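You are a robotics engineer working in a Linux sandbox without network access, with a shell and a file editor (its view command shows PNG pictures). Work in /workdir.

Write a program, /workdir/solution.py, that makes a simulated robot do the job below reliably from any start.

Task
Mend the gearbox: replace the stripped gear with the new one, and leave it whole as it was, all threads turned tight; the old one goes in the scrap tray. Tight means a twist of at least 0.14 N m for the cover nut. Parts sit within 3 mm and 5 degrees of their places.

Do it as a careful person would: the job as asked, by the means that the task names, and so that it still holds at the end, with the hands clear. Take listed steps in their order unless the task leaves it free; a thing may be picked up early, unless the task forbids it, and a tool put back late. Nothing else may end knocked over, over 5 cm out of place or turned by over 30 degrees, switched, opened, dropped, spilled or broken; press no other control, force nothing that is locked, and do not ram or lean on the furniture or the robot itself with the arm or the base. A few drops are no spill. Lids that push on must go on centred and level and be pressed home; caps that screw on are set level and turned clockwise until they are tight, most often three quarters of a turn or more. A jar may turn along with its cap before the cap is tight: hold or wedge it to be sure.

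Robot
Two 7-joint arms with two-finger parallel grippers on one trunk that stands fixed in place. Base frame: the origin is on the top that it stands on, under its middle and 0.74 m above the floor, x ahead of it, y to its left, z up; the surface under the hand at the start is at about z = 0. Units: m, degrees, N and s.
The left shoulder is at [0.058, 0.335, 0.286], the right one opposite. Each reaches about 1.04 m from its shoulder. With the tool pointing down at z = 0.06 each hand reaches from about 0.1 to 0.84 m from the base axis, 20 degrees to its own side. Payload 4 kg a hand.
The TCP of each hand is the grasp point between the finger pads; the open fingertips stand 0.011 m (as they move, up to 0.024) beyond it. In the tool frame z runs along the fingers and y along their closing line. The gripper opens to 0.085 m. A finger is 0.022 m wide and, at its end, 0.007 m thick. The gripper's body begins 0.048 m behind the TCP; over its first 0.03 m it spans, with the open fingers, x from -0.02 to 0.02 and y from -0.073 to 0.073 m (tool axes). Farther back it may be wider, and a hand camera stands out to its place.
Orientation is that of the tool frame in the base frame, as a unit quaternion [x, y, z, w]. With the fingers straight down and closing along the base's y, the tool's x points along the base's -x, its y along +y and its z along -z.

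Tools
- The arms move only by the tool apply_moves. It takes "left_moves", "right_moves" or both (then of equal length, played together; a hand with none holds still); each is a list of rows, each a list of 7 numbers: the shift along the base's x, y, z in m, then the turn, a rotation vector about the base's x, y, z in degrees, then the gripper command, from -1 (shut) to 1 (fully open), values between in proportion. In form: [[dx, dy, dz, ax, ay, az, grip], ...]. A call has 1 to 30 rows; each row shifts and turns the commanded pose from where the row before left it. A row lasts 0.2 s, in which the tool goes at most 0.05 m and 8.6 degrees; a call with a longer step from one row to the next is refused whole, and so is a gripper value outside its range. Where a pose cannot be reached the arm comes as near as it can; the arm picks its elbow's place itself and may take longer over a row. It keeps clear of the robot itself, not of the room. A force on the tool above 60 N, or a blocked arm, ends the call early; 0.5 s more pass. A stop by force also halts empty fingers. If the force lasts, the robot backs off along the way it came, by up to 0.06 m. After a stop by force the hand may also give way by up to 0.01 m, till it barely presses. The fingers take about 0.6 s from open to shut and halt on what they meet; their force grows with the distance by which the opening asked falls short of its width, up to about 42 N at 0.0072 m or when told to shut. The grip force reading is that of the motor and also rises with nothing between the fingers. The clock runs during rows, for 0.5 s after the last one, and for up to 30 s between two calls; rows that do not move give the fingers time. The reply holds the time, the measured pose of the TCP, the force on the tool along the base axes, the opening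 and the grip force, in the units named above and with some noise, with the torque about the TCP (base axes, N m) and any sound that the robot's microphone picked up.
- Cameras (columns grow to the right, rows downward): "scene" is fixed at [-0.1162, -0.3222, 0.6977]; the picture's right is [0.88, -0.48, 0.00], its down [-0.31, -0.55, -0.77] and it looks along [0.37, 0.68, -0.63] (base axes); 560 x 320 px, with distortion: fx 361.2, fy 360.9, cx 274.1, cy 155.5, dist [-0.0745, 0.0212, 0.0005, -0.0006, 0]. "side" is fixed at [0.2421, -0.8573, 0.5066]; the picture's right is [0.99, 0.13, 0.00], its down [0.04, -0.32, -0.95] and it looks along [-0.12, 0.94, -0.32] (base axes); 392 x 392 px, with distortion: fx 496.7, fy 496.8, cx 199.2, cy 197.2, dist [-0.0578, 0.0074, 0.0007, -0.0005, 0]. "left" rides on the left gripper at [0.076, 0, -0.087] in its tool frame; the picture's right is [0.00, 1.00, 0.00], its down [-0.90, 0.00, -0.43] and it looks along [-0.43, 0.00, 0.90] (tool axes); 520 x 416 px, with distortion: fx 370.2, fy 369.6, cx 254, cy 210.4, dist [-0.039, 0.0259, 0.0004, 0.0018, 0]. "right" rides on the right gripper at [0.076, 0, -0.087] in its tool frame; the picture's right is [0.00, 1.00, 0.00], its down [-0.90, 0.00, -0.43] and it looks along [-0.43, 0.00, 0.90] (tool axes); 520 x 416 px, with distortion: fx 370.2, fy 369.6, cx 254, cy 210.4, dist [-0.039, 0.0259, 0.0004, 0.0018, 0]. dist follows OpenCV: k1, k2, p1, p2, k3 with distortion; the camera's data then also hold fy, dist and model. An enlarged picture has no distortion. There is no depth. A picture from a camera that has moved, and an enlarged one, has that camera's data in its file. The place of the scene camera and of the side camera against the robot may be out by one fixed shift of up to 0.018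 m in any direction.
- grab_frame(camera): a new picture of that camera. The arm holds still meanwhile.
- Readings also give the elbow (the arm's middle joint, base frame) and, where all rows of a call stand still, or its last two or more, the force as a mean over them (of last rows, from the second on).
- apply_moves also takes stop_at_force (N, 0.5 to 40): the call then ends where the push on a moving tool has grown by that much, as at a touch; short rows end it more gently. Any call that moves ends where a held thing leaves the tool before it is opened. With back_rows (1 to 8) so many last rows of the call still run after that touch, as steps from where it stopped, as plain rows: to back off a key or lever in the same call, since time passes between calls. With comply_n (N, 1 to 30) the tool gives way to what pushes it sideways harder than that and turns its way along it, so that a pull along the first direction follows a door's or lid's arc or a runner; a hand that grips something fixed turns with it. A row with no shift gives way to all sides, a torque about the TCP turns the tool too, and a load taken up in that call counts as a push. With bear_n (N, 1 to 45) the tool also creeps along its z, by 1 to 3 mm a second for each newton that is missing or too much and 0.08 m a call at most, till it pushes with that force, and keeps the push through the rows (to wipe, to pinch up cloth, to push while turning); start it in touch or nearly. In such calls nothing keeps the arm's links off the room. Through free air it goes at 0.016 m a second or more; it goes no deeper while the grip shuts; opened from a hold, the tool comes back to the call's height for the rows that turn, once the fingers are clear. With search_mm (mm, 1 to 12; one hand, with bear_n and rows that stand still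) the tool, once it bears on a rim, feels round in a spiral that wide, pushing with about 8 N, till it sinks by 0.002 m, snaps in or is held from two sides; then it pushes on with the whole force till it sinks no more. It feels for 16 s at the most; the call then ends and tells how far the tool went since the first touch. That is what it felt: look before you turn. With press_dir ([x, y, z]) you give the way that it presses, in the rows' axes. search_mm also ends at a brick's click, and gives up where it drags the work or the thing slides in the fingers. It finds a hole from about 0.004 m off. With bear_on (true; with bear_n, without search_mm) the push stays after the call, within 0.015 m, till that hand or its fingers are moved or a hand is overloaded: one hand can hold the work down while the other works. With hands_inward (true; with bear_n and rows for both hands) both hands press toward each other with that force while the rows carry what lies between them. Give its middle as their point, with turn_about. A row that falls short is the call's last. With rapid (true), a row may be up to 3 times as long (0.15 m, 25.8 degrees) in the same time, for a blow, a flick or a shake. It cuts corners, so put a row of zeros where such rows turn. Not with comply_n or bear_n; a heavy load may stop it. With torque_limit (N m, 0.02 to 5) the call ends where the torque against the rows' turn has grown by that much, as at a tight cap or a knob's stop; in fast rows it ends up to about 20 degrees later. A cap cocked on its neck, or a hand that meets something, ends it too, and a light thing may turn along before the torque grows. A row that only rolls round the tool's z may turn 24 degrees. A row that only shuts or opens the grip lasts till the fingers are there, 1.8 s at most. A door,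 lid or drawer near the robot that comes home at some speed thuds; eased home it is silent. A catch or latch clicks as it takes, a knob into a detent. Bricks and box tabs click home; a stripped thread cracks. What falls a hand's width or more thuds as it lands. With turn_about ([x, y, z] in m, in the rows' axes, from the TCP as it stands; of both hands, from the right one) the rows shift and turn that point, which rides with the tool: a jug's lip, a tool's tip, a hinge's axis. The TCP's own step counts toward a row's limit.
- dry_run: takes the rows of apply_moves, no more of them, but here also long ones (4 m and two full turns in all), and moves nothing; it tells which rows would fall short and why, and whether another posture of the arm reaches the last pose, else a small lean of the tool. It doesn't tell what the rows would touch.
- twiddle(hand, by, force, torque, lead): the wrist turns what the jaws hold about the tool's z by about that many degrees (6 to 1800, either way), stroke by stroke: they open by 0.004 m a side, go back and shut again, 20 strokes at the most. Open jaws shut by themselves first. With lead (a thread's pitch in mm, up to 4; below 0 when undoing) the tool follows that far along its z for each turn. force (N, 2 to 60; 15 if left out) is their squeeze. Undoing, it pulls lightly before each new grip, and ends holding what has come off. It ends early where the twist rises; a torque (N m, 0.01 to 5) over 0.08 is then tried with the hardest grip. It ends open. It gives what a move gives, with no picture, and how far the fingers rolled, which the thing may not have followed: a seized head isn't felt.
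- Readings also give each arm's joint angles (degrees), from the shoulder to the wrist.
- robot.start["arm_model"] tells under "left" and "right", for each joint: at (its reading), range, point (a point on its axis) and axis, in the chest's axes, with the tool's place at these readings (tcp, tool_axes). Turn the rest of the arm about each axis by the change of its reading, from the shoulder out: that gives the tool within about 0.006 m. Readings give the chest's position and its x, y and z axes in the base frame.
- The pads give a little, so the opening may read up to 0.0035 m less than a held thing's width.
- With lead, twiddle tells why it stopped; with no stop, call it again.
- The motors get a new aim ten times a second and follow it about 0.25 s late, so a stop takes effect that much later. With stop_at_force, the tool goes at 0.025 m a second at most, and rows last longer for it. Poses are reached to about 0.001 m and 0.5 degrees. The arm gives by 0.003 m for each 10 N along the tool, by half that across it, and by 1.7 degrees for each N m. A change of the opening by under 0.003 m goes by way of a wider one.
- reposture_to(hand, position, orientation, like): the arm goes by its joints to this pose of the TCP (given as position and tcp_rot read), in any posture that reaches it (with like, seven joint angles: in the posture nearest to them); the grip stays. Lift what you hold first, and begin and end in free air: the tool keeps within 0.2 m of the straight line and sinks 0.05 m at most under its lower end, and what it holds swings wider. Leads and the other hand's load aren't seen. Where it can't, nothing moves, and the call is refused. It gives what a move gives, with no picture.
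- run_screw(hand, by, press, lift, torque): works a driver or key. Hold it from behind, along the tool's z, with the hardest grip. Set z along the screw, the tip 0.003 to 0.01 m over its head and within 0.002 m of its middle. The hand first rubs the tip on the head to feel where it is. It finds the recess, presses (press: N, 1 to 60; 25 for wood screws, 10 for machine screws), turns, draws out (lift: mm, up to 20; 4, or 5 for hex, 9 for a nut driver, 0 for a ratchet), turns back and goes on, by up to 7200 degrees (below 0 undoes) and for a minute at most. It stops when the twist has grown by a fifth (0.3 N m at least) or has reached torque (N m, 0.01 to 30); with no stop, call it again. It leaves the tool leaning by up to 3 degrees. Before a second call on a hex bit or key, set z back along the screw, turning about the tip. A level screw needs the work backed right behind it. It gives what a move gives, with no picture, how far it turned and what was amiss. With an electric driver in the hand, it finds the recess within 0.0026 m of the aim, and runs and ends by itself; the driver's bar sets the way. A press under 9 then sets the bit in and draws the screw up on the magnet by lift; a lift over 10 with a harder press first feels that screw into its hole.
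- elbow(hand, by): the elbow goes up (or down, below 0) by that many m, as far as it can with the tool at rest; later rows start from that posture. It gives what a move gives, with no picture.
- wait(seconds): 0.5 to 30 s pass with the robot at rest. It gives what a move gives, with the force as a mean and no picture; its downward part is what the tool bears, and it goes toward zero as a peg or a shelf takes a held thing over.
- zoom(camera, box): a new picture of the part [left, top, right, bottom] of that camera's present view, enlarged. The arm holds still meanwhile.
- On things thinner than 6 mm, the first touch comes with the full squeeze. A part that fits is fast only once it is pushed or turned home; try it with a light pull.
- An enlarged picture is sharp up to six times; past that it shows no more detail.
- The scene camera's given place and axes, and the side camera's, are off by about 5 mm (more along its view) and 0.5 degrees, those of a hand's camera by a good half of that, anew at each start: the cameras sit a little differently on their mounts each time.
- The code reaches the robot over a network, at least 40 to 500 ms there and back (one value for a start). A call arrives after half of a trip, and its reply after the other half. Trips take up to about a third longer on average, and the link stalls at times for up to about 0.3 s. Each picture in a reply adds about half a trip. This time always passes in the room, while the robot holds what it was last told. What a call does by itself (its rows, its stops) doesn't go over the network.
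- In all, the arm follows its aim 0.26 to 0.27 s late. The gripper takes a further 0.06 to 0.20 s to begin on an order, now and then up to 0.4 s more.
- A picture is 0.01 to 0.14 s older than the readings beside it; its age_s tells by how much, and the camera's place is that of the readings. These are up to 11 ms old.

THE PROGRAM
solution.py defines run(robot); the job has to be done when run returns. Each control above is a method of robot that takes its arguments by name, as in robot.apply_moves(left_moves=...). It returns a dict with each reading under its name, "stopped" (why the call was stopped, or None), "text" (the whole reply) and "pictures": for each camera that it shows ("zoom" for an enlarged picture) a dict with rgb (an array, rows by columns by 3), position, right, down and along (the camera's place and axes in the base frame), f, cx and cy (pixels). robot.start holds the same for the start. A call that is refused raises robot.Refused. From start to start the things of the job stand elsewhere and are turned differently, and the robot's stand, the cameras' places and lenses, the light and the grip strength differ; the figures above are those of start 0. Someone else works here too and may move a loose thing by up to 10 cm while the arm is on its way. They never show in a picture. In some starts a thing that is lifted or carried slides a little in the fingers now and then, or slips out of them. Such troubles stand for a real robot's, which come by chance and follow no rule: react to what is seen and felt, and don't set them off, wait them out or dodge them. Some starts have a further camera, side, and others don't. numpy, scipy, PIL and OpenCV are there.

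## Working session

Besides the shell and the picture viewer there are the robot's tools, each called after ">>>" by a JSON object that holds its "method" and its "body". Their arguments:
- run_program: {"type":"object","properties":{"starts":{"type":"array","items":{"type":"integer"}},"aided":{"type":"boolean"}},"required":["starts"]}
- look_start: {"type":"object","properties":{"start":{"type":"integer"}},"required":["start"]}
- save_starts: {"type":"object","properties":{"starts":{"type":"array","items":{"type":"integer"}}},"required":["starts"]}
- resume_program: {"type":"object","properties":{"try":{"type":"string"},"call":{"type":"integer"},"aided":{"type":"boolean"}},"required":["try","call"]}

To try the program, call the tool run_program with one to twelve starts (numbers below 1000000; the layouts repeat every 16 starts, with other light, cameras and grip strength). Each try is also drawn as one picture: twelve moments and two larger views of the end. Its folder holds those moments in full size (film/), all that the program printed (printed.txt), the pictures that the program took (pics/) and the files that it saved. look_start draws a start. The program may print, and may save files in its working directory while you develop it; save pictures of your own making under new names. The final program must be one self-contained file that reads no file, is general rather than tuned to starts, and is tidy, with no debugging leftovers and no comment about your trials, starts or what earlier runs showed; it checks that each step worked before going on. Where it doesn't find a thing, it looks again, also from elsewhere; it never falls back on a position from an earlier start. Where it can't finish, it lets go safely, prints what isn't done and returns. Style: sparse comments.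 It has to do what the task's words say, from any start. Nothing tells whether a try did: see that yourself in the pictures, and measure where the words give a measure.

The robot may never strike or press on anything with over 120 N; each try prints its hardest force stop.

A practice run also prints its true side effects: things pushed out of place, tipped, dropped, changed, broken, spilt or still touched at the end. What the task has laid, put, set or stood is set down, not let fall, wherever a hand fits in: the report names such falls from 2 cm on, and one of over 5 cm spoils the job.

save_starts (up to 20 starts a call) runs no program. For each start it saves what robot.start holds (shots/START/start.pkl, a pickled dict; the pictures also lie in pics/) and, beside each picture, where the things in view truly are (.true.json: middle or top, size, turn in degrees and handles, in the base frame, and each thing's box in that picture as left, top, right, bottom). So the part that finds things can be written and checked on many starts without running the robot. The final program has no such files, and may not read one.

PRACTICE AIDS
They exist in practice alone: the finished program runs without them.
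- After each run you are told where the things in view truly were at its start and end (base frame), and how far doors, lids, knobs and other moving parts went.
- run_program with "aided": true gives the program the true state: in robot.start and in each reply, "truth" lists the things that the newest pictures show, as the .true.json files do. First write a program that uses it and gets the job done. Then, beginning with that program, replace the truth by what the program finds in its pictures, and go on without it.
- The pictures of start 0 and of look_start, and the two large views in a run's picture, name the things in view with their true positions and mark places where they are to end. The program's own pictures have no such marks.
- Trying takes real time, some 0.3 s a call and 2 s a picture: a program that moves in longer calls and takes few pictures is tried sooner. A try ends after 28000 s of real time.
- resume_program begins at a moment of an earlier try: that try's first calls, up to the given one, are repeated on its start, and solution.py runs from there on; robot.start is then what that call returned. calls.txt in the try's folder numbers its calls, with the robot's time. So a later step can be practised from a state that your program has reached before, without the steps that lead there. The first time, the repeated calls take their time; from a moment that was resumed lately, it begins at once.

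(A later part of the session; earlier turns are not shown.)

```bash
cd /workdir; ls; ls dev; wc -l dev/*.py; cat dev/base.py
```

```text
dev
pics
runs
shots
solution.py
start0
tmp
base.py
col1.py
e1.py
e10.py
e11.py
e12.py
e13.py
e14.py
e15.py
e16.py
e17.py
e18.py
e19.py
e2.py
e20.py
e21.py
e22.py
e3.py
e4.py
e5.py
e6.py
e7.py
e8.py
e9.py
job0.py
lib0.py
mk.sh
mont.py
motion0.py
off.py
pk.py
pv.py
s1.py
shapes.py
sight_aided.py
t1.py
t2.py
t3.py
t4.py
t5.py
trace.py
view.py
  261 dev/base.py
   19 dev/col1.py
   13 dev/e1.py
   19 dev/e10.py
   38 dev/e11.py
   12 dev/e12.py
   19 dev/e13.py
   63 dev/e14.py
   20 dev/e15.py
   10 dev/e16.py
   21 dev/e17.py
   23 dev/e18.py
   24 dev/e19.py
   28 dev/e2.py
   17 dev/e20.py
   12 dev/e21.py
   27 dev/e22.py
   16 dev/e3.py
    6 dev/e4.py
   12 dev/e5.py
   13 dev/e6.py
   30 dev/e7.py
   18 dev/e8.py
   18 dev/e9.py
  380 dev/job0.py
   95 dev/lib0.py
   13 dev/mont.py
  133 dev/motion0.py
   28 dev/off.py
   12 dev/pk.py
   28 dev/pv.py
   17 dev/s1.py
   42 dev/shapes.py
   33 dev/sight_aided.py
   11 dev/t1.py
    9 dev/t2.py
    9 dev/t3.py
   26 dev/t4.py
   13 dev/t5.py
   52 dev/trace.py
  236 dev/view.py
 1876 total
import math
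from dataclasses import dataclass

import cv2
import numpy as np
from scipy.spatial.transform import Rotation

UP = np.array([0.0, 0.0, 1.0])
DOWN = np.diag([-1.0, 1.0, -1.0])
CELL = 0.002
MAP_LOW = np.array([-0.16, -0.3])
MAP_SHAPE = (330, 480)
HUB = np.array([0.19, 0.12])


class Trouble(Exception):
    pass


@dataclass(frozen=True)
class Part:
    name: str
    height: float
    radius: float
    width: float
    tips: float
    opening: float
    seat: tuple


NUT = Part("nut", 0.014, 0.01, 0.02, 0.002, 0.028, (0.038, 0.0, 0.062))
COVER = Part("cover", 0.008, 0.055, 0.054, 0.001, 0.066, (0.0, 0.0, 0.054))
SPINDLE = Part("spindle", 0.059, 0.0145, 0.01, 0.037, 0.021, (-0.017, 0.0, 0.027))
OLD_GEAR = Part("stripped gear", 0.048, 0.018, 0.012, 0.03, 0.022, (0.007, 0.0, 0.022))
NEW_GEAR = Part("new gear", 0.048, 0.018, 0.012, 0.03, 0.022, (0.007, 0.0, 0.022))
COVER_SIZE = (0.096, 0.054)
TRAY_SIZE = (0.1, 0.085)
TRAY_FLOOR, TRAY_RIM = 0.004, 0.025
RIM, STUD_TOP = 0.054, 0.071
PITCH = 0.001


def turn(vector):
    return Rotation.from_rotvec(vector, degrees=True).as_matrix()


def attitude(yaw, lean=0.0):
    return turn([0, 0, yaw]) @ DOWN @ turn([0, lean, 0])


def wrap(angle, period=360.0):
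    return (angle + period / 2) % period - period / 2


class Frame:
    def __init__(self, p=(0, 0, 0), R=None):
        self.p = np.array(p, float)
        self.R = np.eye(3) if R is None else np.array(R, float)

    @classmethod
    def upright(cls, p, heading=0.0):
        return cls(p, turn([0, 0, heading]))

    @classmethod
    def of_hand(cls, pose):
        return cls(pose[:3], attitude(*pose[3:]))

    def __call__(self, points):
        return np.asarray(points, float) @ self.R.T + self.p

    def __mul__(self, other):
        return Frame(self(other.p), self.R @ other.R)

    def inverse(self):
        return Frame(-self.p @ self.R, self.R.T)

    @property
    def heading(self):
        return math.degrees(math.atan2(self.R[1, 0], self.R[0, 0]))

    @property
    def tilt(self):
        return math.degrees(math.acos(np.clip(self.R[2, 2], -1, 1)))


def block(x, y, z, step=0.005):
    axes = [np.linspace(a, b, int(abs(b - a) / step) + 2) for a, b in (x, y, z)]
    return np.stack(np.meshgrid(*axes), -1).reshape(-1, 3)


def ring(radius, z, count=24):
    a = np.arange(count) * 2 * np.pi / count
    return np.stack([radius * np.cos(a), radius * np.sin(a), np.full(count, z)], 1)


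def tip_reach(width):
    return float(np.interp(width, [0.02, 0.03, 0.04, 0.054, 0.07, 0.085],
                           [0.0243, 0.0237, 0.0224, 0.0201, 0.0164, 0.0112]))


def hand_points(width):
    tip, half = tip_reach(width), width / 2
    side = np.vstack([block((-0.011, 0.011), (half, half + 0.007), (tip - 0.006, tip), 0.006),
                      block((-0.011, 0.011), (half, half + 0.014), (tip - 0.035, tip - 0.011), 0.012),
                      block((-0.02, 0.02), (half, half + 0.03), (tip - 0.055, tip - 0.042), 0.014),
                      block((-0.02, 0.02), (0.0, 0.064 + 0.1 * width), (-0.08, -0.05), 0.016)])
    camera = [block((0.03, 0.1), (-0.025, 0.025), (-0.12, -0.08), 0.025),
              block((0.03, 0.085), (-0.048, 0.048), (-0.17, -0.14), 0.03)]
    wrist = [ring(0.047, -z, 16) for z in np.arange(0.08, 0.37, 0.04)]
    return np.vstack([side, side * [1, -1, 1]] + camera + wrist)


def part_points(part):
    if part is COVER:
        return block((-0.048, 0.048), (-0.027, 0.027), (0, 0.008), 0.009)
    lift = 0.0 if part is NUT else 0.012
    return np.vstack([ring(part.radius, lift, 12), ring(0.003, 0.0, 4), ring(0.005, part.height, 4)])


class Terrain:
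    """Heights of all that stands on the bench."""
    XY = MAP_LOW + CELL * np.stack(np.indices(MAP_SHAPE), -1)

    def __init__(self, height=None):
        self.height = np.zeros(MAP_SHAPE, np.float32) if height is None else height.copy()
        self.grown = {}

    @classmethod
    def inside(cls, frame, size):
        return (np.abs((cls.XY - frame.p[:2]) @ turn([0, 0, frame.heading])[:2, :2]) <= np.array(size) / 2).all(-1)

    @classmethod
    def within(cls, centre, radius):
        return np.linalg.norm(cls.XY - centre[:2], axis=-1) <= radius

    def add(self, cells, top):
        self.height[cells] = np.maximum(self.height[cells], top)
        self.grown = {}

    def gap(self, points, margin):
        n = 2 * round(margin / CELL) + 1
        if n not in self.grown:
            self.grown[n] = cv2.dilate(self.height, cv2.getStructuringElement(cv2.MORPH_ELLIPSE, (n, n)))
        index = np.clip(np.rint((points[..., :2] - MAP_LOW) / CELL).astype(int), 0, np.array(MAP_SHAPE) - 1)
        return (points[..., 2] - self.grown[n][index[..., 0], index[..., 1]]).min(-1)


class Arm:
    """The right arm. A pose is x, y, z, yaw and lean; the yaw counts on past half a turn."""

    def __init__(self, robot):
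        self.robot, self.reply = robot, robot.start
        self.command, self.aim = 1.0, self.frame
        self.left_model = robot.start["arm_model"]["left"]
        self.left_base = np.array(self.left_model["point"][0][:2])
        self.left_turn = robot.start["left_joint angles"][0]

    @property
    def frame(self):
        return Frame(self.reply["right_position"], Rotation.from_quat(self.reply["right_tcp_rot"]).as_matrix())

    @property
    def pose(self):
        return self.pose_of(self.frame)

    @property
    def width(self):
        return self.reply["right_grip_width"]

    @property
    def force(self):
        return np.array(self.reply["right_contact_force"])

    def pose_of(self, frame):
        guess = self.reply["right_joint angles"][6] - 100.0
        yaw = guess + wrap(math.degrees(math.atan2(-frame.R[0, 1], frame.R[1, 1])) - guess)
        return np.r_[frame.p, yaw, math.degrees(math.atan2(frame.R[2, 0], -frame.R[2, 2]))]

    def row(self, shift=(0, 0, 0), roll=0.0):
        return [*shift, 0, 0, roll, self.command]

    def play(self, rows, **options):
        rows = np.array(rows, float)
        self.reply = self.robot.apply_moves(right_moves=rows.tolist(), **options)
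        for row in rows:
            self.aim = Frame(self.aim.p + row[:3], turn(row[3:6]) @ self.aim.R)
        off = self.aim.inverse() * self.frame
        astray = np.linalg.norm(off.p) > 0.012 + np.linalg.norm(self.force) / 1300 or Rotation.from_matrix(off.R).magnitude() > 0.08
        if self.reply["stopped"] or "bear_n" in options or astray:
            self.aim = self.frame
        return self.reply["stopped"]

    def set_opening(self, width):
        self.command = float(np.clip(width / 0.0425 - 1, -1, 1))

    def grip(self, width):
        self.set_opening(width)
        self.play([self.row()])

    def rows_through(self, poses, step, angle=8.0, roll=22.0):
        rows, last, R = [], self.pose_of(self.aim), self.aim.R
        slant = Rotation.from_matrix(attitude(*last[3:]).T @ R).as_rotvec(degrees=True)
        for pose in poses:
            d = np.asarray(pose, float) - last
            if rows and np.abs(d).max() < 1e-6:
                continue
            rolling = rows and np.abs(d[[0, 1, 2, 4]]).max() < 1e-6 and abs(last[4]) < 1e-6
            n = max(np.linalg.norm(d[:3]) / step, (np.hypot(*d[3:]) + np.linalg.norm(slant)) / (roll if rolling else angle))
            n = max(1, math.ceil(n))
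            for k in range(1, n + 1):
                Q = attitude(*(last + d * k / n)[3:]) @ turn(slant * (1 - k / n))
                rows.append([*(d[:3] / n), *Rotation.from_matrix(Q @ R.T).as_rotvec(degrees=True), self.command])
                R = Q
            last, slant = last + d, np.zeros(3)
        return rows

    def follow(self, poses, step=0.03, **options):
        rows = self.rows_through(poses, step)
        for k in range(0, len(rows), 30):
            if self.play(rows[k:k + 30], **options):
                return self.reply["stopped"]
        return None

    def shift(self, by, step=0.01, **options):
        n = int(np.clip(math.ceil(np.linalg.norm(by) / step), 1, 30))
        return self.play([self.row(np.array(by) / n)] * n, **options)

    def settle(self, pose, tolerance=0.0007, tries=4):
        for _ in range(tries):
            error = pose[:3] - self.frame.p
            if np.linalg.norm(error * [1, 1, 0.6]) < tolerance:
                return
            self.shift(0.7 * error)

    def reaches(self, poses):
        rows = self.rows_through(poses, 1.0, 60.0, 90.0)
        try:
            return "fall short" not in self.robot.dry_run(right_moves=np.array(rows, float).tolist())["text"]
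        except self.robot.Refused:
            return False

    def left_away(self, target):
        """Folds the left arm and points it away from the target."""
        away = self.left_base - target[:2]
        goal = -float(np.clip(math.degrees(math.atan2(away[1], away[0])) % 360, 85, 170))
        if abs(goal - self.left_turn) < 12:
            return
        model = self.left_model
        for angle in np.linspace(self.left_turn, goal, math.ceil(abs(goal - self.left_turn) / 45) + 1)[1:]:
            joints = [float(angle), 15, 0, 80, 0, 85, -90]
            tool = Frame(self.reply["chest position"])
            for at, point, axis, value in zip(model["at"], model["point"], model["axis"], joints):
                Q = turn(np.array(axis) / np.linalg.norm(axis) * (value - at))
                tool = tool * Frame(point - Q @ point, Q)
            tool = tool * Frame(model["tcp"], np.array(model["tool_axes"]).T)
            try:
                self.reply = self.robot.reposture_to(hand="left", position=tool.p.tolist(), like=joints,
                                                     orientation=Rotation.from_matrix(tool.R).as_quat().tolist())
            except self.robot.Refused:
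                return
            self.left_turn = float(angle)
```

```bash
cd /workdir; cat dev/shapes.py dev/view.py
```

```text
@dataclass(frozen=True, eq=False)
class Solid:
    """A convex piece of a thing, in one colour."""
    colour: str
    corners: np.ndarray


def lathe(colour, *profile, at=(0, 0)):
    """A round solid from (radius, height) pairs in mm."""
    return Solid(colour, np.vstack([ring(r, z) + [*at, 0] for r, z in profile]) / 1000)


def slab(colour, length, width, corner, *heights, at=(0, 0)):
    """A plate with round corners, in mm."""
    arc = ring(corner, 0, 16) @ turn([0, 0, 11.25])
    outline = arc + np.sign(arc) * [length / 2 - corner, width / 2 - corner, 0]
    return Solid(colour, np.vstack([outline + [*at, z] for z in heights]) / 1000)


def gear_shape(colour, radius):
    return (lathe(colour, (radius, 13), (radius, 17.5)), lathe(colour, (5.9, 17.5), (5.9, 47), (4.9, 48)),
            lathe(colour, (4.9, 48)), lathe("steel", (2.5, 0), (2.5, 13)))


def placed(shape, offset):
    return tuple(Solid(solid.colour, solid.corners + offset) for solid in shape)


SHAPES = {
    NUT: (lathe("brass", (9.7, 3.7), (9.7, 14)), lathe("brass", (9.6, 14)), lathe("brass", (7.8, 0), (7.8, 3.7)),
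          lathe("hole", (3.3, 13.8))),
    COVER: (slab("grey", 95, 54.3, 12, 2, 6.8), slab("grey", 93.3, 52.6, 11.5, 8),
            *(lathe("hole", (r, 7.3), at=(x, 0)) for x, r in ((-17, 5.5), (7, 6.5), (38, 3.3)))),
    SPINDLE: (lathe("blue", (5, 42), (5, 57.3), (3.5, 59)), lathe("blue", (3.5, 59)), lathe("white", (5, 22), (5, 42)),
              lathe("dark", (13.8, 17), (13.8, 22)), lathe("white", (6.7, 7), (6.7, 17)), lathe("steel", (2, 0), (2, 7))),
    OLD_GEAR: gear_shape("brown", 17.7),
    NEW_GEAR: gear_shape("white", 18.3),
}
TRAY_SHAPE = (slab("red", 100, 85, 10, 3, 25),)
BOX_SHAPE = (*placed(SHAPES[SPINDLE][:2], SPINDLE.seat), *placed(SHAPES[NUT][:2], NUT.seat), *placed(SHAPES[COVER][:2], COVER.seat))


def ramp(value, low, high):
    return np.clip((value - low) / (high - low), 0, 1)


def nudged(frame, step):
    """The frame shifted (m) and turned (radians) in its own axes."""
    return frame * Frame(step[:3], Rotation.from_rotvec(step[3:]).as_matrix())


def log_colours(rgb, blur):
    return np.log(cv2.GaussianBlur(rgb.astype(np.float32), (0, 0), blur) + 6)


def bench_colour(pictures):
    pixels = np.vstack([log_colours(picture["rgb"], 2)[::4, ::4].reshape(-1, 3) for picture in pictures])
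    pixels = pixels[pixels[:, 1] > 3.6]
    green = 2 * pixels[:, 1] - pixels[:, 0] - pixels[:, 2]
    pixels = pixels[green > np.percentile(green, 70)]
    return np.median(pixels - pixels[:, 1:2], 0) + np.median(pixels[:, 1])


class View:
    """One picture of the hand's camera, with its colours referred to the bench's."""

    def __init__(self, picture, hand, width, bench, mount, shift):
        rgb, self.f = picture["rgb"], picture["f"]
        self.centre = np.array([picture["cx"], picture["cy"]])
        if picture.get("dist") is not None:
            lens = np.array([[self.f, 0, self.centre[0]], [0, picture["fy"], self.centre[1]], [0, 0, 1]])
            plain = lens.copy()
            plain[1, 1] = self.f
            rgb = cv2.undistort(rgb, lens, np.array(picture["dist"]), None, plain)
        self.rgb, self.size, self.mount = rgb, np.array(rgb.shape[1::-1]), mount
        self.given = Frame(picture["position"] - shift, np.array([picture[axis] for axis in ("right", "down", "along")]).T)
        self.log = log_colours(rgb, 1.0) - (bench - BENCH_TINT).astype(np.float32)
        self.maps = {}
        self.clear = np.zeros(rgb.shape[:2], np.uint8)
        self.clear[3:-3, 3:-3] = 1
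        for piece in finger_pieces(width):
            self.blank(hand(piece))

    @property
    def camera(self):
        return nudged(self.given, self.mount)

    def project(self, points, camera=None):
        local = (camera or self.camera).inverse()(points)
        return local[..., :2] / np.maximum(local[..., 2:], 0.005) * self.f + self.centre

    def blank(self, corners):
        outline = np.clip(self.project(corners), -3000, 3000).astype(np.int32)
        cv2.fillConvexPoly(self.clear, cv2.convexHull(outline), 0)

    def pick(self, image, pixels):
        index = np.clip(np.rint(pixels), 0, self.size - 1).astype(int)
        return image[index[..., 1], index[..., 0]]

    def blend(self, image, pixels):
        return cv2.remap(image, pixels.astype(np.float32), None, cv2.INTER_LINEAR, borderMode=cv2.BORDER_REPLICATE)

    def likeness(self, colour):
        if colour not in self.maps:
            log = cv2.GaussianBlur(self.log, (0, 0), 1.5) if colour == "bench" else self.log
            light = log[..., 1]
            self.maps[colour] = COLOURS[colour](log[..., 0] - light, log[..., 2] - light, light).astype(np.float32)
        return self.maps[colour]

    def evidence(self, colour, size):
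        """How much more a pixel has the colour than its surroundings have."""
        if (colour, size) not in self.maps:
            like = self.likeness(colour) * self.clear
            spread = size * self.f / self.camera.p[2]
            around = cv2.blur(like, (int(3 * spread) | 1,) * 2) / (cv2.blur(np.float32(self.clear), (int(3 * spread) | 1,) * 2) + 1e-3)
            self.maps[colour, size] = (cv2.GaussianBlur(like, (0, 0), 0.0015 * self.f / self.camera.p[2]) - 0.8 * around) * self.clear
        return self.maps[colour, size]

    def outline(self, shape, frame, spacing=0.0012):
        """Points on the visible outlines of a shape, in its own axes, with their normals in the picture."""
        eye = frame.inverse()(self.camera.p)[2]
        order = sorted(shape, key=lambda s: max(s.corners[:, 2].min() - eye, eye - s.corners[:, 2].max())
                       - 0.002 * (s.colour == "hole") + 1e-4 * np.ptp(s.corners[:, 2]))
        flat = [self.project(frame(solid.corners)) for solid in order]
        hulls = [cv2.convexHull(pixels.astype(np.float32), returnPoints=False)[:, 0] for pixels in flat]
        scale = self.f / np.linalg.norm(self.camera.p - frame.p)
        sides = []
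        for pixels, hull in zip(flat, hulls):
            side = pixels[np.roll(hull, -1)] - pixels[hull]
            length = np.linalg.norm(side, axis=1) + 1e-9
            sides.append((length, side[:, ::-1] * [1, -1] / length[:, None]))
        found = []
        for k, (solid, hull, (length, normals)) in enumerate(zip(order, hulls, sides)):
            ends = np.r_[0, np.cumsum(length)]
            along = np.arange(0, ends[-1], spacing * scale)
            side = np.searchsorted(ends, along, "right") - 1
            share = ((along - ends[side]) / length[side])[:, None]
            points = solid.corners[hull[side]] * (1 - share) + solid.corners[np.roll(hull, -1)[side]] * share
            pixels = self.project(frame(points))
            seen = self.pick(self.clear, pixels) > 0
            for j in range(k):
                seen &= ((pixels[:, None] - flat[j][hulls[j]]) * sides[j][1]).sum(-1).max(1) > 0.0004 * scale
            found.append((solid.colour, points[seen], normals[side][seen]))
        return [piece for piece in found if len(piece[1])]

    def edges(self, shape, frame, offsets):
        """Outline points, their normals in pixels per metre, and how edge-like the picture is at offsets along these."""
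        found = []
        for colour, points, normals in self.outline(shape, frame):
            world = frame(points)
            normals = normals * (self.f / self.camera.inverse()(world)[:, 2:])
            line = self.project(world)[:, None] + normals[:, None] * offsets[:, None]
            gap = normals[:, None] * max(0.0003, offsets[1] - offsets[0])
            taps = [line + side * normals[:, None, ::-1] * [1, -1] for side in (-0.001, 0, 0.001)]
            step = sum(self.blend(self.log, tap - gap) - self.blend(self.log, tap + gap) for tap in taps) / 3
            contrast = np.abs(step.mean(-1)) + 2 * np.ptp(step, axis=-1)
            window = np.ones((1, 2 * min(15, math.ceil(0.0012 / (offsets[1] - offsets[0]))) + 1), np.uint8)
            strength = contrast / (cv2.dilate(contrast, window) + 0.15)
            if colour == "hole":
                strength *= np.where(step.mean(-1) < 0, 0.9, 0.5)
            elif colour == "steel":
                strength *= 0.8
            else:
                like = self.likeness(colour)
                fall = sum(self.blend(like, tap - 3 * gap) - self.blend(like, tap + 3 * gap) for tap in taps) / 3
                strength *= 0.6 + 0.4 * np.clip(1.5 * fall, -1, 1)
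            found.append((points, normals, strength * self.pick(self.clear, line)))
        return [np.vstack(column) for column in zip(*found)]


BENCH_TINT = np.array([-0.125, 0.0, -0.135])
COLOURS = {
    "bench": lambda r, b, light: ramp(-r - b, 0.06, 0.16) * ramp(b - r, 0.3, 0.15) * ramp(r - b, 0.45, 0.3),
    "blue": lambda r, b, light: ramp(b - r, 0.15, 0.5) * ramp(b, 0.1, 0.3),
    "brass": lambda r, b, light: ramp(-b, 0.25, 0.65) * ramp(r, -0.08, 0.02) * ramp(r, 0.65, 0.45),
    "brown": lambda r, b, light: ramp(r - b, 0.25, 0.55) * ramp(r, 0.0, 0.12) * ramp(r + b, 0.55, 0.25),
    "red": lambda r, b, light: ramp(r + b, 0.4, 0.7) * ramp(r, 0.5, 0.8),
    "white": lambda r, b, light: ramp(light, 0.1, 0.7) * ramp(np.hypot(r, b), 0.3, 0.15),
    "grey": lambda r, b, light: ramp(light, -0.3, 0.1) * ramp(r + b, -0.16, -0.04) * ramp(np.hypot(r, b), 0.3, 0.15),
    "dark": lambda r, b, light: ramp(light, 0.1, -0.3) * ramp(r + b, -0.16, -0.04) * ramp(np.hypot(r, b), 0.3, 0.15),
}


def finger_pieces(width):
    tip, half = tip_reach(width), width / 2
    boxes = (((-0.011, 0.011), (half - 0.001, half + 0.009), (tip - 0.04, tip + 0.0005)),
             ((-0.012, 0.012), (half + 0.003, half + 0.018), (tip - 0.05, tip - 0.01)),
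             ((-0.021, 0.021), (half + 0.004, half + 0.04), (tip - 0.065, tip - 0.04)))
    pieces = [block(*box, 1.0) for box in boxes]
    return pieces + [piece * [1, -1, 1] for piece in pieces]


def align(shape, frame, views, slack, reaches, mount_slack=None):
    """Fits a shape's outlines to the pictures. Slack: how far each of its six coordinates may be expected to move."""
    slack = np.r_[slack, np.zeros(6) if mount_slack is None else mount_slack]
    free, total, nudge = np.flatnonzero(slack), np.zeros(12), np.eye(6) * 1e-5
    for reach in reaches:
        offsets = np.linspace(-reach, reach, 31)
        slopes, strengths = [], []
        for view in views:
            found = view.edges(shape, frame, offsets)
            if not found:
                continue
            points, normals, strength = found
            start = view.project(frame(points))
            moved = [view.project(nudged(frame, nudge[k])(points)) if k < 6 else
                     view.project(frame(points), nudged(view.camera, nudge[k - 6])) for k in free]
            slopes.append(((np.array(moved) - start) * normals).sum(-1).T / (normals ** 2).sum(1, keepdims=True) / 1e-5)
            strengths.append(strength)
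        if not slopes:
            return frame, 0.0
        slope, strength, step = np.vstack(slopes), np.vstack(strengths) ** 2, np.zeros(len(free))
        for blur in reach * np.geomspace(0.45, 0.15, 10):
            weights = strength * np.exp(-0.5 * ((offsets - (slope @ step)[:, None]) / blur) ** 2)
            mass = weights.sum(1)
            aim = weights @ offsets / (mass + 1e-9)
            trust = mass / (mass + 0.2) / (3 * blur) ** 2
            stiffness = slope.T @ (slope * trust[:, None]) + np.diag(slack[free] ** -2)
            step = np.linalg.solve(stiffness, slope.T @ (trust * aim) - total[free] / slack[free] ** 2)
        change = np.zeros(12)
        change[free] = step
        total += change
        frame = nudged(frame, change[:6])
        views[0].mount += change[6:]
    near = np.abs(offsets - (slope @ step)[:, None]) < 0.0005
    return frame, float(np.sqrt((strength * near).max(1)).mean())


def body_points(shape):
    """Points spread through the coloured solids, by colour."""
    random, found = np.random.default_rng(0), []
    for solid in shape:
        if solid.colour in COLOURS and np.ptp(solid.corners[:, 2]) > 0:
            middle = solid.corners.mean(0)
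            corners = solid.corners[random.permutation(len(solid.corners))[:20]]
            found.append((solid.colour, middle + (corners - middle) * random.uniform(0.55, 0.92, (20, 1))))
    return found


def colour_match(views, colour, size, points):
    """Mean evidence for a colour at the points, over the views that show them."""
    total, count = 0.0, 0.6
    for view in views:
        pixels = view.project(points)
        total, count = total + view.pick(view.evidence(colour, size), pixels), count + view.pick(view.clear, pixels)
    return total / count


def poses_by_colour(shape, views, spots, count, upright):
    """Likely poses of a shape whose first solid lies at one of the spots."""
    random, groups = np.random.default_rng(0), body_points(shape)
    anchor = shape[0].corners.mean(0)
    size = round(float(np.ptp(np.vstack([solid.corners for solid in shape]), axis=0).max()) / 2, 3)
    probes = np.vstack([ring(0.3 * np.ptp(shape[0].corners[:, 1]), 0, 6), np.zeros(3)])
    value = colour_match(views, shape[0].colour, size, spots[:, None] + probes).mean(1)
    for _ in range(count):
        spot = spots[value.argmax()]
        if value.max() < 0.08:
            return
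        value[np.linalg.norm(spots - spot, axis=1) < 0.012 + size / 2] = 0
        at = spot + random.normal(0, 0.25 * size, (2000, 3)) * [1, 1, not upright]
        if upright:
            turns = Rotation.from_rotvec(random.uniform(0, 2 * np.pi, (2000, 1)) * UP)
        else:
            turns = Rotation.from_quat(random.normal(size=(2000, 4)))
        for spread in np.geomspace(1, 0.1, 8):
            R = turns.as_matrix().transpose(0, 2, 1)
            clouds = [(points - anchor) @ R + at[:, None] for _, points in groups]
            score = np.mean([colour_match(views, colour, size, cloud).mean(1) for (colour, _), cloud in zip(groups, clouds)], 0)
            score += 30 * np.minimum(0, np.min([cloud[..., 2].min(1) for cloud in clouds], 0))
            best = np.argsort(-score)[:40]
            frame = Frame(at[best[0]], R[best[0]].T) * Frame(-anchor)
            parents, fresh = np.tile(best, 12), spread * (np.arange(480) >= 40)[:, None]
            at = at[parents] + fresh * random.normal(0, 0.005, (480, 3)) * [1, 1, not upright]
            turns = Rotation.from_rotvec(fresh * random.normal(0, 0.3, (480, 3)) * [not upright, not upright, 1]) * turns[parents]
        yield frame, float(score[best[0]])
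```

```bash
cd /workdir; cat dev/job0.py
```

```text
class Job:
    def __init__(self, robot):
        self.robot = robot
        self.arm = Arm(robot)
        self.sight = Sight(robot, self.arm)
        self.places, self.load, self.grasp = {}, None, None
        self.box = self.tray = self.bench = None

    def seat(self, part):
        return self.box * Frame(part.seat)

    def terrain(self, without=None):
        ground = Terrain(self.bench)
        ground.add(ground.within(self.arm.left_base, 0.05), 0.5)
        ground.add(ground.within(np.zeros(2), 0.055), 0.13)
        ground.add(ground.inside(self.box, (0.14, 0.07)), 0.03)
        housing = ground.inside(self.box, (0.094, 0.052))
        ground.add(housing & ~ground.inside(self.box * Frame([-0.008, 0, 0]), (0.07, 0.045)), RIM)
        ground.add(housing, 0.042)
        ground.add(ground.within(self.box([-0.036, -0.035, 0]), 0.01), 0.055)
        if without is not NUT:
            ground.add(ground.within(self.box(NUT.seat), 0.003), STUD_TOP)
        ground.add(ground.inside(self.tray, TRAY_SIZE) & ~ground.inside(self.tray, np.array(TRAY_SIZE) - 0.016), TRAY_RIM)
        for part, frame in self.places.items():
            if part is without or part is self.load:
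                continue
            if part is COVER:
                ground.add(ground.inside(frame, COVER_SIZE), frame.p[2] + part.height)
            else:
                ground.add(ground.within(frame.p, part.radius), frame.p[2] + min(part.height, 0.021))
                ground.add(ground.within(frame.p, part.width / 2), frame.p[2] + part.height)
        return ground

    def body(self):
        points = hand_points(self.arm.width)
        return points if self.load is None else np.vstack([points, self.grasp(part_points(self.load))])

    def route(self, goal, then=()):
        """Poses that lead up, across and down to the goal, clear of all things and within reach."""
        here, ground, body = self.arm.pose, self.terrain(), self.body()
        leans = [here[4], goal[4]]
        shapes = [[], [[*HUB, here[3], here[4]], [*HUB, here[3], 0], [*HUB, goal[3], 0], [*HUB, goal[3], goal[4]]], [[*HUB, *goal[3:]]]]
        if abs(goal[3] - here[3]) > 100 and leans == [0, 0]:
            shapes.reverse()
        for shape in shapes:
            legs = np.array([here[[0, 1, 3, 4]], *shape, goal[[0, 1, 3, 4]]], float)
            samples = np.vstack([np.linspace(a, b, 2 + int(max(np.abs(b - a)[:2].max() / 0.008, np.abs(b - a)[2:].max() / 6)))
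                                 for a, b in zip(legs, legs[1:])])
            swept = np.array([body @ attitude(*s[2:]).T + [s[0], s[1], 0] for s in samples])
            for level in np.arange(max(here[2], goal[2]), 0.36, 0.01):
                if ground.gap(swept + level * UP, 0.006).min() > 0.007:
                    poses = [np.insert(leg, 2, level) for leg in legs] + [goal]
                    if self.arm.reaches(poses + list(then)):
                        return poses
                    break
        return None

    def travel(self, poses):
        if poses is None:
            raise Trouble("no way there")
        if self.arm.follow(poses):
            raise Trouble("stopped on the way")

    def attitudes(self, leans, yaws=None):
        now = self.arm.pose[3]
        yaws = sorted(range(-285, -59, 15), key=lambda yaw: abs(yaw - now) + 0.5 * abs(yaw + 240)) if yaws is None else yaws
        return [(yaw, lean) for lean in leans for yaw in yaws]

    def grip_pose(self, part, frame, yaw, lean):
        depth = (part.height - part.tips) / 2
        return np.r_[frame([0, 0, part.tips + depth]) - attitude(yaw, lean)[:, 2] * (tip_reach(part.width) - depth), yaw, lean]

    def cover_yaws(self, heading):
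        return sorted((yaw for yaw in heading + 180 * np.arange(-3, 2) if -290 < yaw < -55), key=lambda yaw: abs(yaw - self.arm.pose[3]))

    def plan_grip(self, part, frame, leans):
        ground = self.terrain(part)
        fingers = np.vstack([hand_points(part.opening), hand_points(part.width)])
        for yaw, lean in self.attitudes(leans, self.cover_yaws(frame.heading) if part is COVER else None):
            pose = self.grip_pose(part, frame, yaw, lean)
            if ground.gap(Frame.of_hand(pose)(fingers), 0.002) > 0.0003 or part in (COVER, NUT):
                top = frame.p[2] + part.height
                if part is COVER and frame.p[2] > 0.04: top = 0.07
                hover = pose + [0, 0, top + 0.012 - frame.p[2] - part.tips, 0, 0]
                poses = self.route(hover, [pose])
                if poses:
                    return pose, poses
        raise Trouble(f"the {part.name} is out of reach")

    def make_room(self, point):
        if np.linalg.norm(point[:2] - self.arm.left_base) < 0.22:
            self.arm.left_away(point)

    def pick(self, part, leans=(0, -15, -25, 15)):
        arm = self.arm
        note('== pick', part.name)
        arm.grip(part.opening)
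        for _ in range(5):
            frame = self.places[part]
            self.make_room(frame.p)
            pose, poses = self.plan_grip(part, frame, leans)
            self.travel(poses)
            arm.settle(poses[-1], 0.002)
            seen = self.sight.look(part, frame)
            self.places[part] = seen
            if seen.tilt > 10: raise Trouble(part.name + ' lies')
            if np.linalg.norm(seen.p - frame.p) > 0.004:
                note('MOVED', part.name, 1000 * (seen.p - frame.p)); continue
            if part is COVER: pose[3] += wrap(seen.heading - pose[3], 180)
            pose = self.grip_pose(part, seen, *pose[3:])
            if abs(pose[3] - arm.pose[3]) > 0.7: arm.follow([np.r_[pose[:2], arm.pose[2], pose[3:]]])
            arm.settle(np.r_[pose[:2], arm.pose[2], pose[3:]], 0.001)
            if arm.follow([pose], 0.005, stop_at_force=4):
                arm.shift([0, 0, 0.03]); continue
            arm.settle(pose)
            arm.grip(0.0)
            if abs(arm.width - part.width) < 0.003:
                self.load, self.grasp = part, arm.frame.inverse() * seen
                self.grasp.p[1] = 0
                self.sight.held(part, self.grasp)
                return
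            arm.grip(part.opening); arm.shift([0, 0, 0.03])
        raise Trouble("no grip on " + part.name)

    def check_load(self):
        part = self.load
        if self.arm.width < part.width - 0.004:
            self.load = None
            self.sight.pic('lost ' + part.name); self.robot.wait(seconds=1); self.sight.pic('lost ' + part.name)
            self.places[part] = self.sight.true(part)
            note('LOST', part.name, self.places[part].p, self.places[part].tilt); print('LOST', part.name, TR.truth[part.name])
            raise Trouble("lost " + part.name)

    def draw(self, by):
        if self.arm.shift([0, 0, by], 0.004, stop_at_force=10):
            raise Trouble("it sticks")
        self.check_load()

    def hold_pose(self, target, yaw):
        up = self.grasp.R[:, 2]
        lean = math.degrees(math.atan2(up[0], -up[2]))
        return np.r_[target - attitude(yaw, lean) @ self.grasp.p, yaw, lean]

    def bring(self, target, above):
        part, arm = self.load, self.arm
        note('== bring', part.name, target.p)
        self.make_room(target.p)
        ground = self.terrain()
        fingers = hand_points(part.opening)
        yaws = None
        if part is COVER:
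            offset = (Frame(R=attitude(0, 0)) * self.grasp).heading
            yaws = [yaw for yaw in target.heading - offset + 360 * np.arange(-2, 2) if -300 < yaw < -55]
        for yaw, _ in self.attitudes([0], yaws):
            pose = self.hold_pose(target.p, yaw)
            if ground.gap(Frame.of_hand(pose)(fingers), 0.002) > 0.0003 or part in (COVER, NUT):
                poses = self.route(pose + [0, 0, above, 0, 0], [pose])
                if poses:
                    break
        else:
            raise Trouble("no way to bring the " + part.name)
        self.travel(poses)
        self.check_load()
        self.grasp = self.sight.held(part, self.grasp)
        self.sight.pic('over ' + part.name)
        return yaw

    def short_of(self, target):
        return self.arm.frame(self.grasp.p)[2] - target.p[2]

    def lower(self, target, yaw, entry, press=False):
        arm = self.arm
        arm.follow([self.hold_pose(target.p + UP * (entry + 0.003), yaw)], 0.005, stop_at_force=4)
        if not arm.reply['stopped']:
            arm.settle(self.hold_pose(target.p + UP * (entry + 0.003), yaw), 0.0004)
            self.check_load()
            arm.shift([0, 0, -self.short_of(target) - 0.003], 0.002, stop_at_force=3)
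        if press or self.short_of(target) > 0.0015:
            arm.play([arm.row()] * 12, bear_n=5, comply_n=1.5)
        self.check_load()
        note('short', 1000 * self.short_of(target))
        return abs(self.short_of(target)) < 0.002

    def release(self, target):
        part, arm = self.load, self.arm
        arm.grip(part.opening)
        self.load, self.places[part] = None, target
        arm.shift([0, 0, part.height - part.tips + 0.012])
        self.places[part] = self.sight.look(part, target)
        note('released', part.name, 1000 * (self.places[part].p - target.p), self.places[part].tilt, wrap(self.places[part].heading - target.heading))

    def put(self, target, above, entry, press=False):
        part = self.load
        for _ in range(3):
            yaw = self.bring(target, above)
            if self.lower(target, yaw, entry, press):
                return self.release(target)
            self.draw(above - self.short_of(target))
        raise Trouble("does not seat: " + part.name)

    def free_spot(self):
        part = self.load
        ground = self.terrain()
        ground.add(ground.within(self.places[NEW_GEAR].p, 0.035), 0.05)
        ground.add(ground.inside(self.tray, TRAY_SIZE), TRAY_RIM)
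        spots = block((-0.02, 0.32), (-0.14, 0.44), (0, 0), 0.01)[::2]
        found = []
        for yaw in range(-270, -89, 45 if part is NUT else 15):
            hand = Frame.of_hand(self.hold_pose(np.zeros(3), yaw))
            thing = (hand * self.grasp)(part_points(part))
            near = spots[ground.gap(spots[:, None] + thing, 0.008) > -0.002]
            points = np.vstack([hand(hand_points(part.opening + 0.01)), thing]) + 0.003 * UP
            room = sum(ground.gap(near[:, None] + points, margin) > 0 for margin in (0.006, 0.012, 0.018, 0.024))
            cost = np.linalg.norm(near - self.box.p, axis=1) - 0.03 * room + abs(yaw - self.arm.pose[3]) * 0.0003
            cost += 2 * np.maximum(0, 0.2 - np.linalg.norm(near[:, :2] - self.arm.left_base, axis=1))
            found += [(c, yaw, *s) for c, s, r in zip(cost, near, room) if r]
        tried = []
        for _, yaw, *spot in sorted(found):
            if len(tried) < 25 and all(np.linalg.norm(np.array(spot) - s) > 0.025 or abs(yaw - y) > 30 for s, y in tried):
                tried.append((spot, yaw))
                pose = self.hold_pose(np.array(spot), yaw)
                if self.route(pose + [0, 0, 0.03, 0, 0], [pose]):
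                    return Frame.upright(spot, (Frame.of_hand(pose) * self.grasp).heading)
        raise Trouble("no room for the " + part.name)

    def yaw_span(self, pose):
        ends = []
        for options in (range(-285, -180, 15), range(-75, -181, -15)):
            ends.append(next((yaw for yaw in options if self.arm.reaches([np.r_[pose[:3], yaw, 0]])), pose[3]))
        note('span', ends)
        return ends[0], min(ends[1], ends[0] + 192)

    def over_nut(self, foot, yaw):
        return self.grip_pose(NUT, Frame([*self.box(NUT.seat)[:2], foot]), yaw, 0)

    def stroke(self, angle, rise, step=24.0, **options):
        n = math.ceil(abs(angle) / step)
        return [self.arm.row((0, 0, rise / n), angle / n)] * n

    def undo_nut(self):
        arm, foot = self.arm, NUT.seat[2]
        note('== undo')
        arm.grip(NUT.opening)
        self.travel(self.route(self.over_nut(foot + 0.026, -210)))
        low, high = self.yaw_span(self.over_nut(foot, -210))
        arm.follow([self.over_nut(foot + 0.026, low)]); arm.settle(self.over_nut(foot + 0.026, low), 0.001)
        if arm.follow([self.over_nut(foot, low)], 0.005, stop_at_force=4):
            raise Trouble("the fingers met something beside the nut")
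        turned, rise = 0.0, (high - low) / 360 * PITCH
        while turned < 3600:
            arm.settle(self.over_nut(foot, low), 0.0008)
            arm.set_opening(0.0)
            arm.play([arm.row()] + self.stroke(high - low, rise, 8 if turned == 0 else 24))
            if abs(arm.width - NUT.width) > 0.003:
                raise Trouble("no hold on the nut")
            turned += high - low
            foot = min(foot + rise, 0.068)
            if turned > 1900 and not arm.shift([0, 0, 0.005], 0.001, stop_at_force=4):
                self.load, self.grasp = NUT, Frame([0, 0, tip_reach(NUT.width) + NUT.tips], DOWN)
                self.sight.held(NUT, self.grasp)
                note('turned', turned)
                return turned
            arm.set_opening(NUT.opening)
            arm.play([arm.row(), arm.row((0, 0, self.over_nut(foot, low)[2] - arm.pose[2]))] + self.stroke(low - high, 0))
        raise Trouble("the nut does not come off")

    def regrip_nut(self, foot, yaw):
        arm = self.arm
        arm.set_opening(NUT.opening)
        goal = self.over_nut(foot, yaw)
        arm.play([arm.row(), arm.row(goal[:3] - arm.aim.p)] + self.stroke(yaw - arm.pose[3] + 0.01, 0))
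        arm.settle(goal, 0.0008)
        arm.grip(0.0)
        if abs(arm.width - NUT.width) > 0.003:
            raise Trouble("no hold on the nut")

    def rise_to(self, z):
        for _ in range(4):
            if self.arm.pose[2] > z - 0.002:
                return
            self.arm.shift([0, 0, z - self.arm.aim.p[2]])

    def tighten_nut(self, turns):
        arm, foot = self.arm, 0.068
        note('== tighten')
        low, high = self.yaw_span(self.over_nut(foot, -210))
        turned, sink = 0.0, (high - low) / 360 * PITCH
        while turned < turns + 200:
            self.regrip_nut(foot, high)
            if turned < 350:
                arm.play(self.stroke(low - high, 0, 8), bear_n=4, comply_n=2)
            else:
                arm.play(self.stroke(low - high, -sink, 24 if turned < turns - 500 else 8), torque_limit=0.08)
            turned += high - low
            foot = max(foot - sink, NUT.seat[2])
        note('== slip')
        for _ in range(3):
            self.regrip_nut(foot, (low + high) / 2 + 30)
            arm.play(self.stroke(-60, 0, 2), torque_limit=0.19)
        self.sight.pic('nut tight')
        note('== press')
        arm.grip(NUT.opening)
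        top = self.over_nut(foot + NUT.height, (low + high) / 2 + 15)
        self.rise_to(top[2] + 0.002)
        arm.grip(0.012)
        for _ in range(3):
            arm.follow([top + [0, 0, 0.002, 0, 0]]); arm.settle(top + [0, 0, 0.002, 0, 0])
            arm.shift([0, 0, -0.008], 0.002, stop_at_force=4)
            arm.shift([0, 0, -0.012], 0.002)
            arm.shift([0, 0, -(48 - arm.force[2]) / 3300], 0.002)
            arm.play(self.stroke(-30, 0, 1), torque_limit=0.2)
            self.rise_to(top[2] + 0.002)
        arm.shift([0, 0, 0.03]); arm.grip(0.085)

    def fit_cover(self):
        arm, target = self.arm, self.seat(COVER)
        yaw = self.bring(target, 0.045)
        top = self.places[SPINDLE].p + UP * 0.03
        lead = Frame(target.p + 2 * np.r_[(top - self.box(SPINDLE.seat))[:2], 0], target.R)
        arm.follow([self.hold_pose(lead.p + UP * 0.036, yaw)]); arm.settle(self.hold_pose(lead.p + UP * 0.036, yaw))
        arm.shift([0, 0, -0.012], 0.002, stop_at_force=3)
        if not self.lower(target, yaw, 0.018, True):
            raise Trouble('cover does not seat')
        self.release(target)

    def survey(self):
        arm, sight = self.arm, self.sight
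        arm.left_away(np.array([0.16, 0.23]))
        arm.follow([[0.25, 0.05, max(0.31, arm.pose[2]), 0, 0], [0.21, 0.08, 0.28, 0, 0], [0.21, 0.08, 0.28, -180, 0]])
        for pose in ([0.22, 0.02, 0.28, -180, 8], [0.22, 0.24, 0.28, -180, 8], [0.2, 0.12, 0.28, -255, 8]):
            arm.follow([pose]); sight.pic('survey')
        cover = sight.true(COVER)
        self.box = Frame.upright([*cover.p[:2], 0], cover.heading)
        self.tray, self.bench = sight.tray(), sight.bench()
        self.places = {part: sight.true(part) for part in (NUT, COVER, SPINDLE, OLD_GEAR, NEW_GEAR)}
        for yaw, lean, z in ((-270, 0, 0.14), (-225, -15, 0.13), (-180, 20, 0.19), (-135, 0, 0.12), (-90, 0, 0.14)):
            pose = [self.box.p[0] + 0.005, self.box.p[1] + 0.01, z, yaw, lean]
            if arm.reaches([pose]): arm.follow([pose]); sight.pic('box', self.box([0.005, 0, 0.06]), 0.06)

    def work(self):
        self.survey()
        turns = self.undo_nut()
        self.draw(0.004)
        self.put(self.free_spot(), 0.03, 0.002)
        self.pick(COVER); self.draw(0.038)
        self.put(self.free_spot(), 0.03, 0.002)
        self.pick(SPINDLE); self.draw(0.035)
        self.put(self.places[COVER] * Frame([NUT.seat[0], 0, 0.001]), 0.03, 0.007, True)
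        self.pick(OLD_GEAR); self.draw(0.036)
        self.tray = self.sight.tray()
        self.put(self.tray * Frame([0, 0, TRAY_FLOOR]), 0.035, 0.002)
        self.pick(NEW_GEAR); self.draw(0.012)
        self.put(self.seat(NEW_GEAR), 0.05, 0.012, True)
        self.pick(SPINDLE); self.draw(0.014)
        self.put(self.seat(SPINDLE), 0.05, 0.007, True)
        self.pick(COVER); self.draw(0.012)
        self.fit_cover()
        self.pick(NUT); self.draw(0.012)
        target = self.box * Frame([NUT.seat[0], 0, 0.068])
        yaw = self.bring(target, 0.016)
        self.lower(target, yaw, 0.003, True)
        self.load = None
        self.tighten_nut(turns)
        for yaw, lean, z in ((-270, 0, 0.13), (-180, 20, 0.15)):
            self.arm.follow([[self.box.p[0] + 0.005, self.box.p[1], z, yaw, lean]]); self.sight.pic('final', self.box([0, 0, 0.06]), 0.055)


def run(robot):
    job = Job(robot)
    try:
        job.work()
    except Trouble as e:
        print('Trouble:', e)
        job.arm.grip(0.03) if job.load is None else None
        if job.load is None:
            job.arm.shift([0, 0, 0.1]); job.arm.grip(0.085)
            for pose in ([0.22, 0.02, 0.28, -180, 8], [0.22, 0.24, 0.28, -180, 8], [0.2, 0.12, 0.28, -255, 8]):
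                job.arm.follow([pose]); job.sight.pic('after trouble')
```

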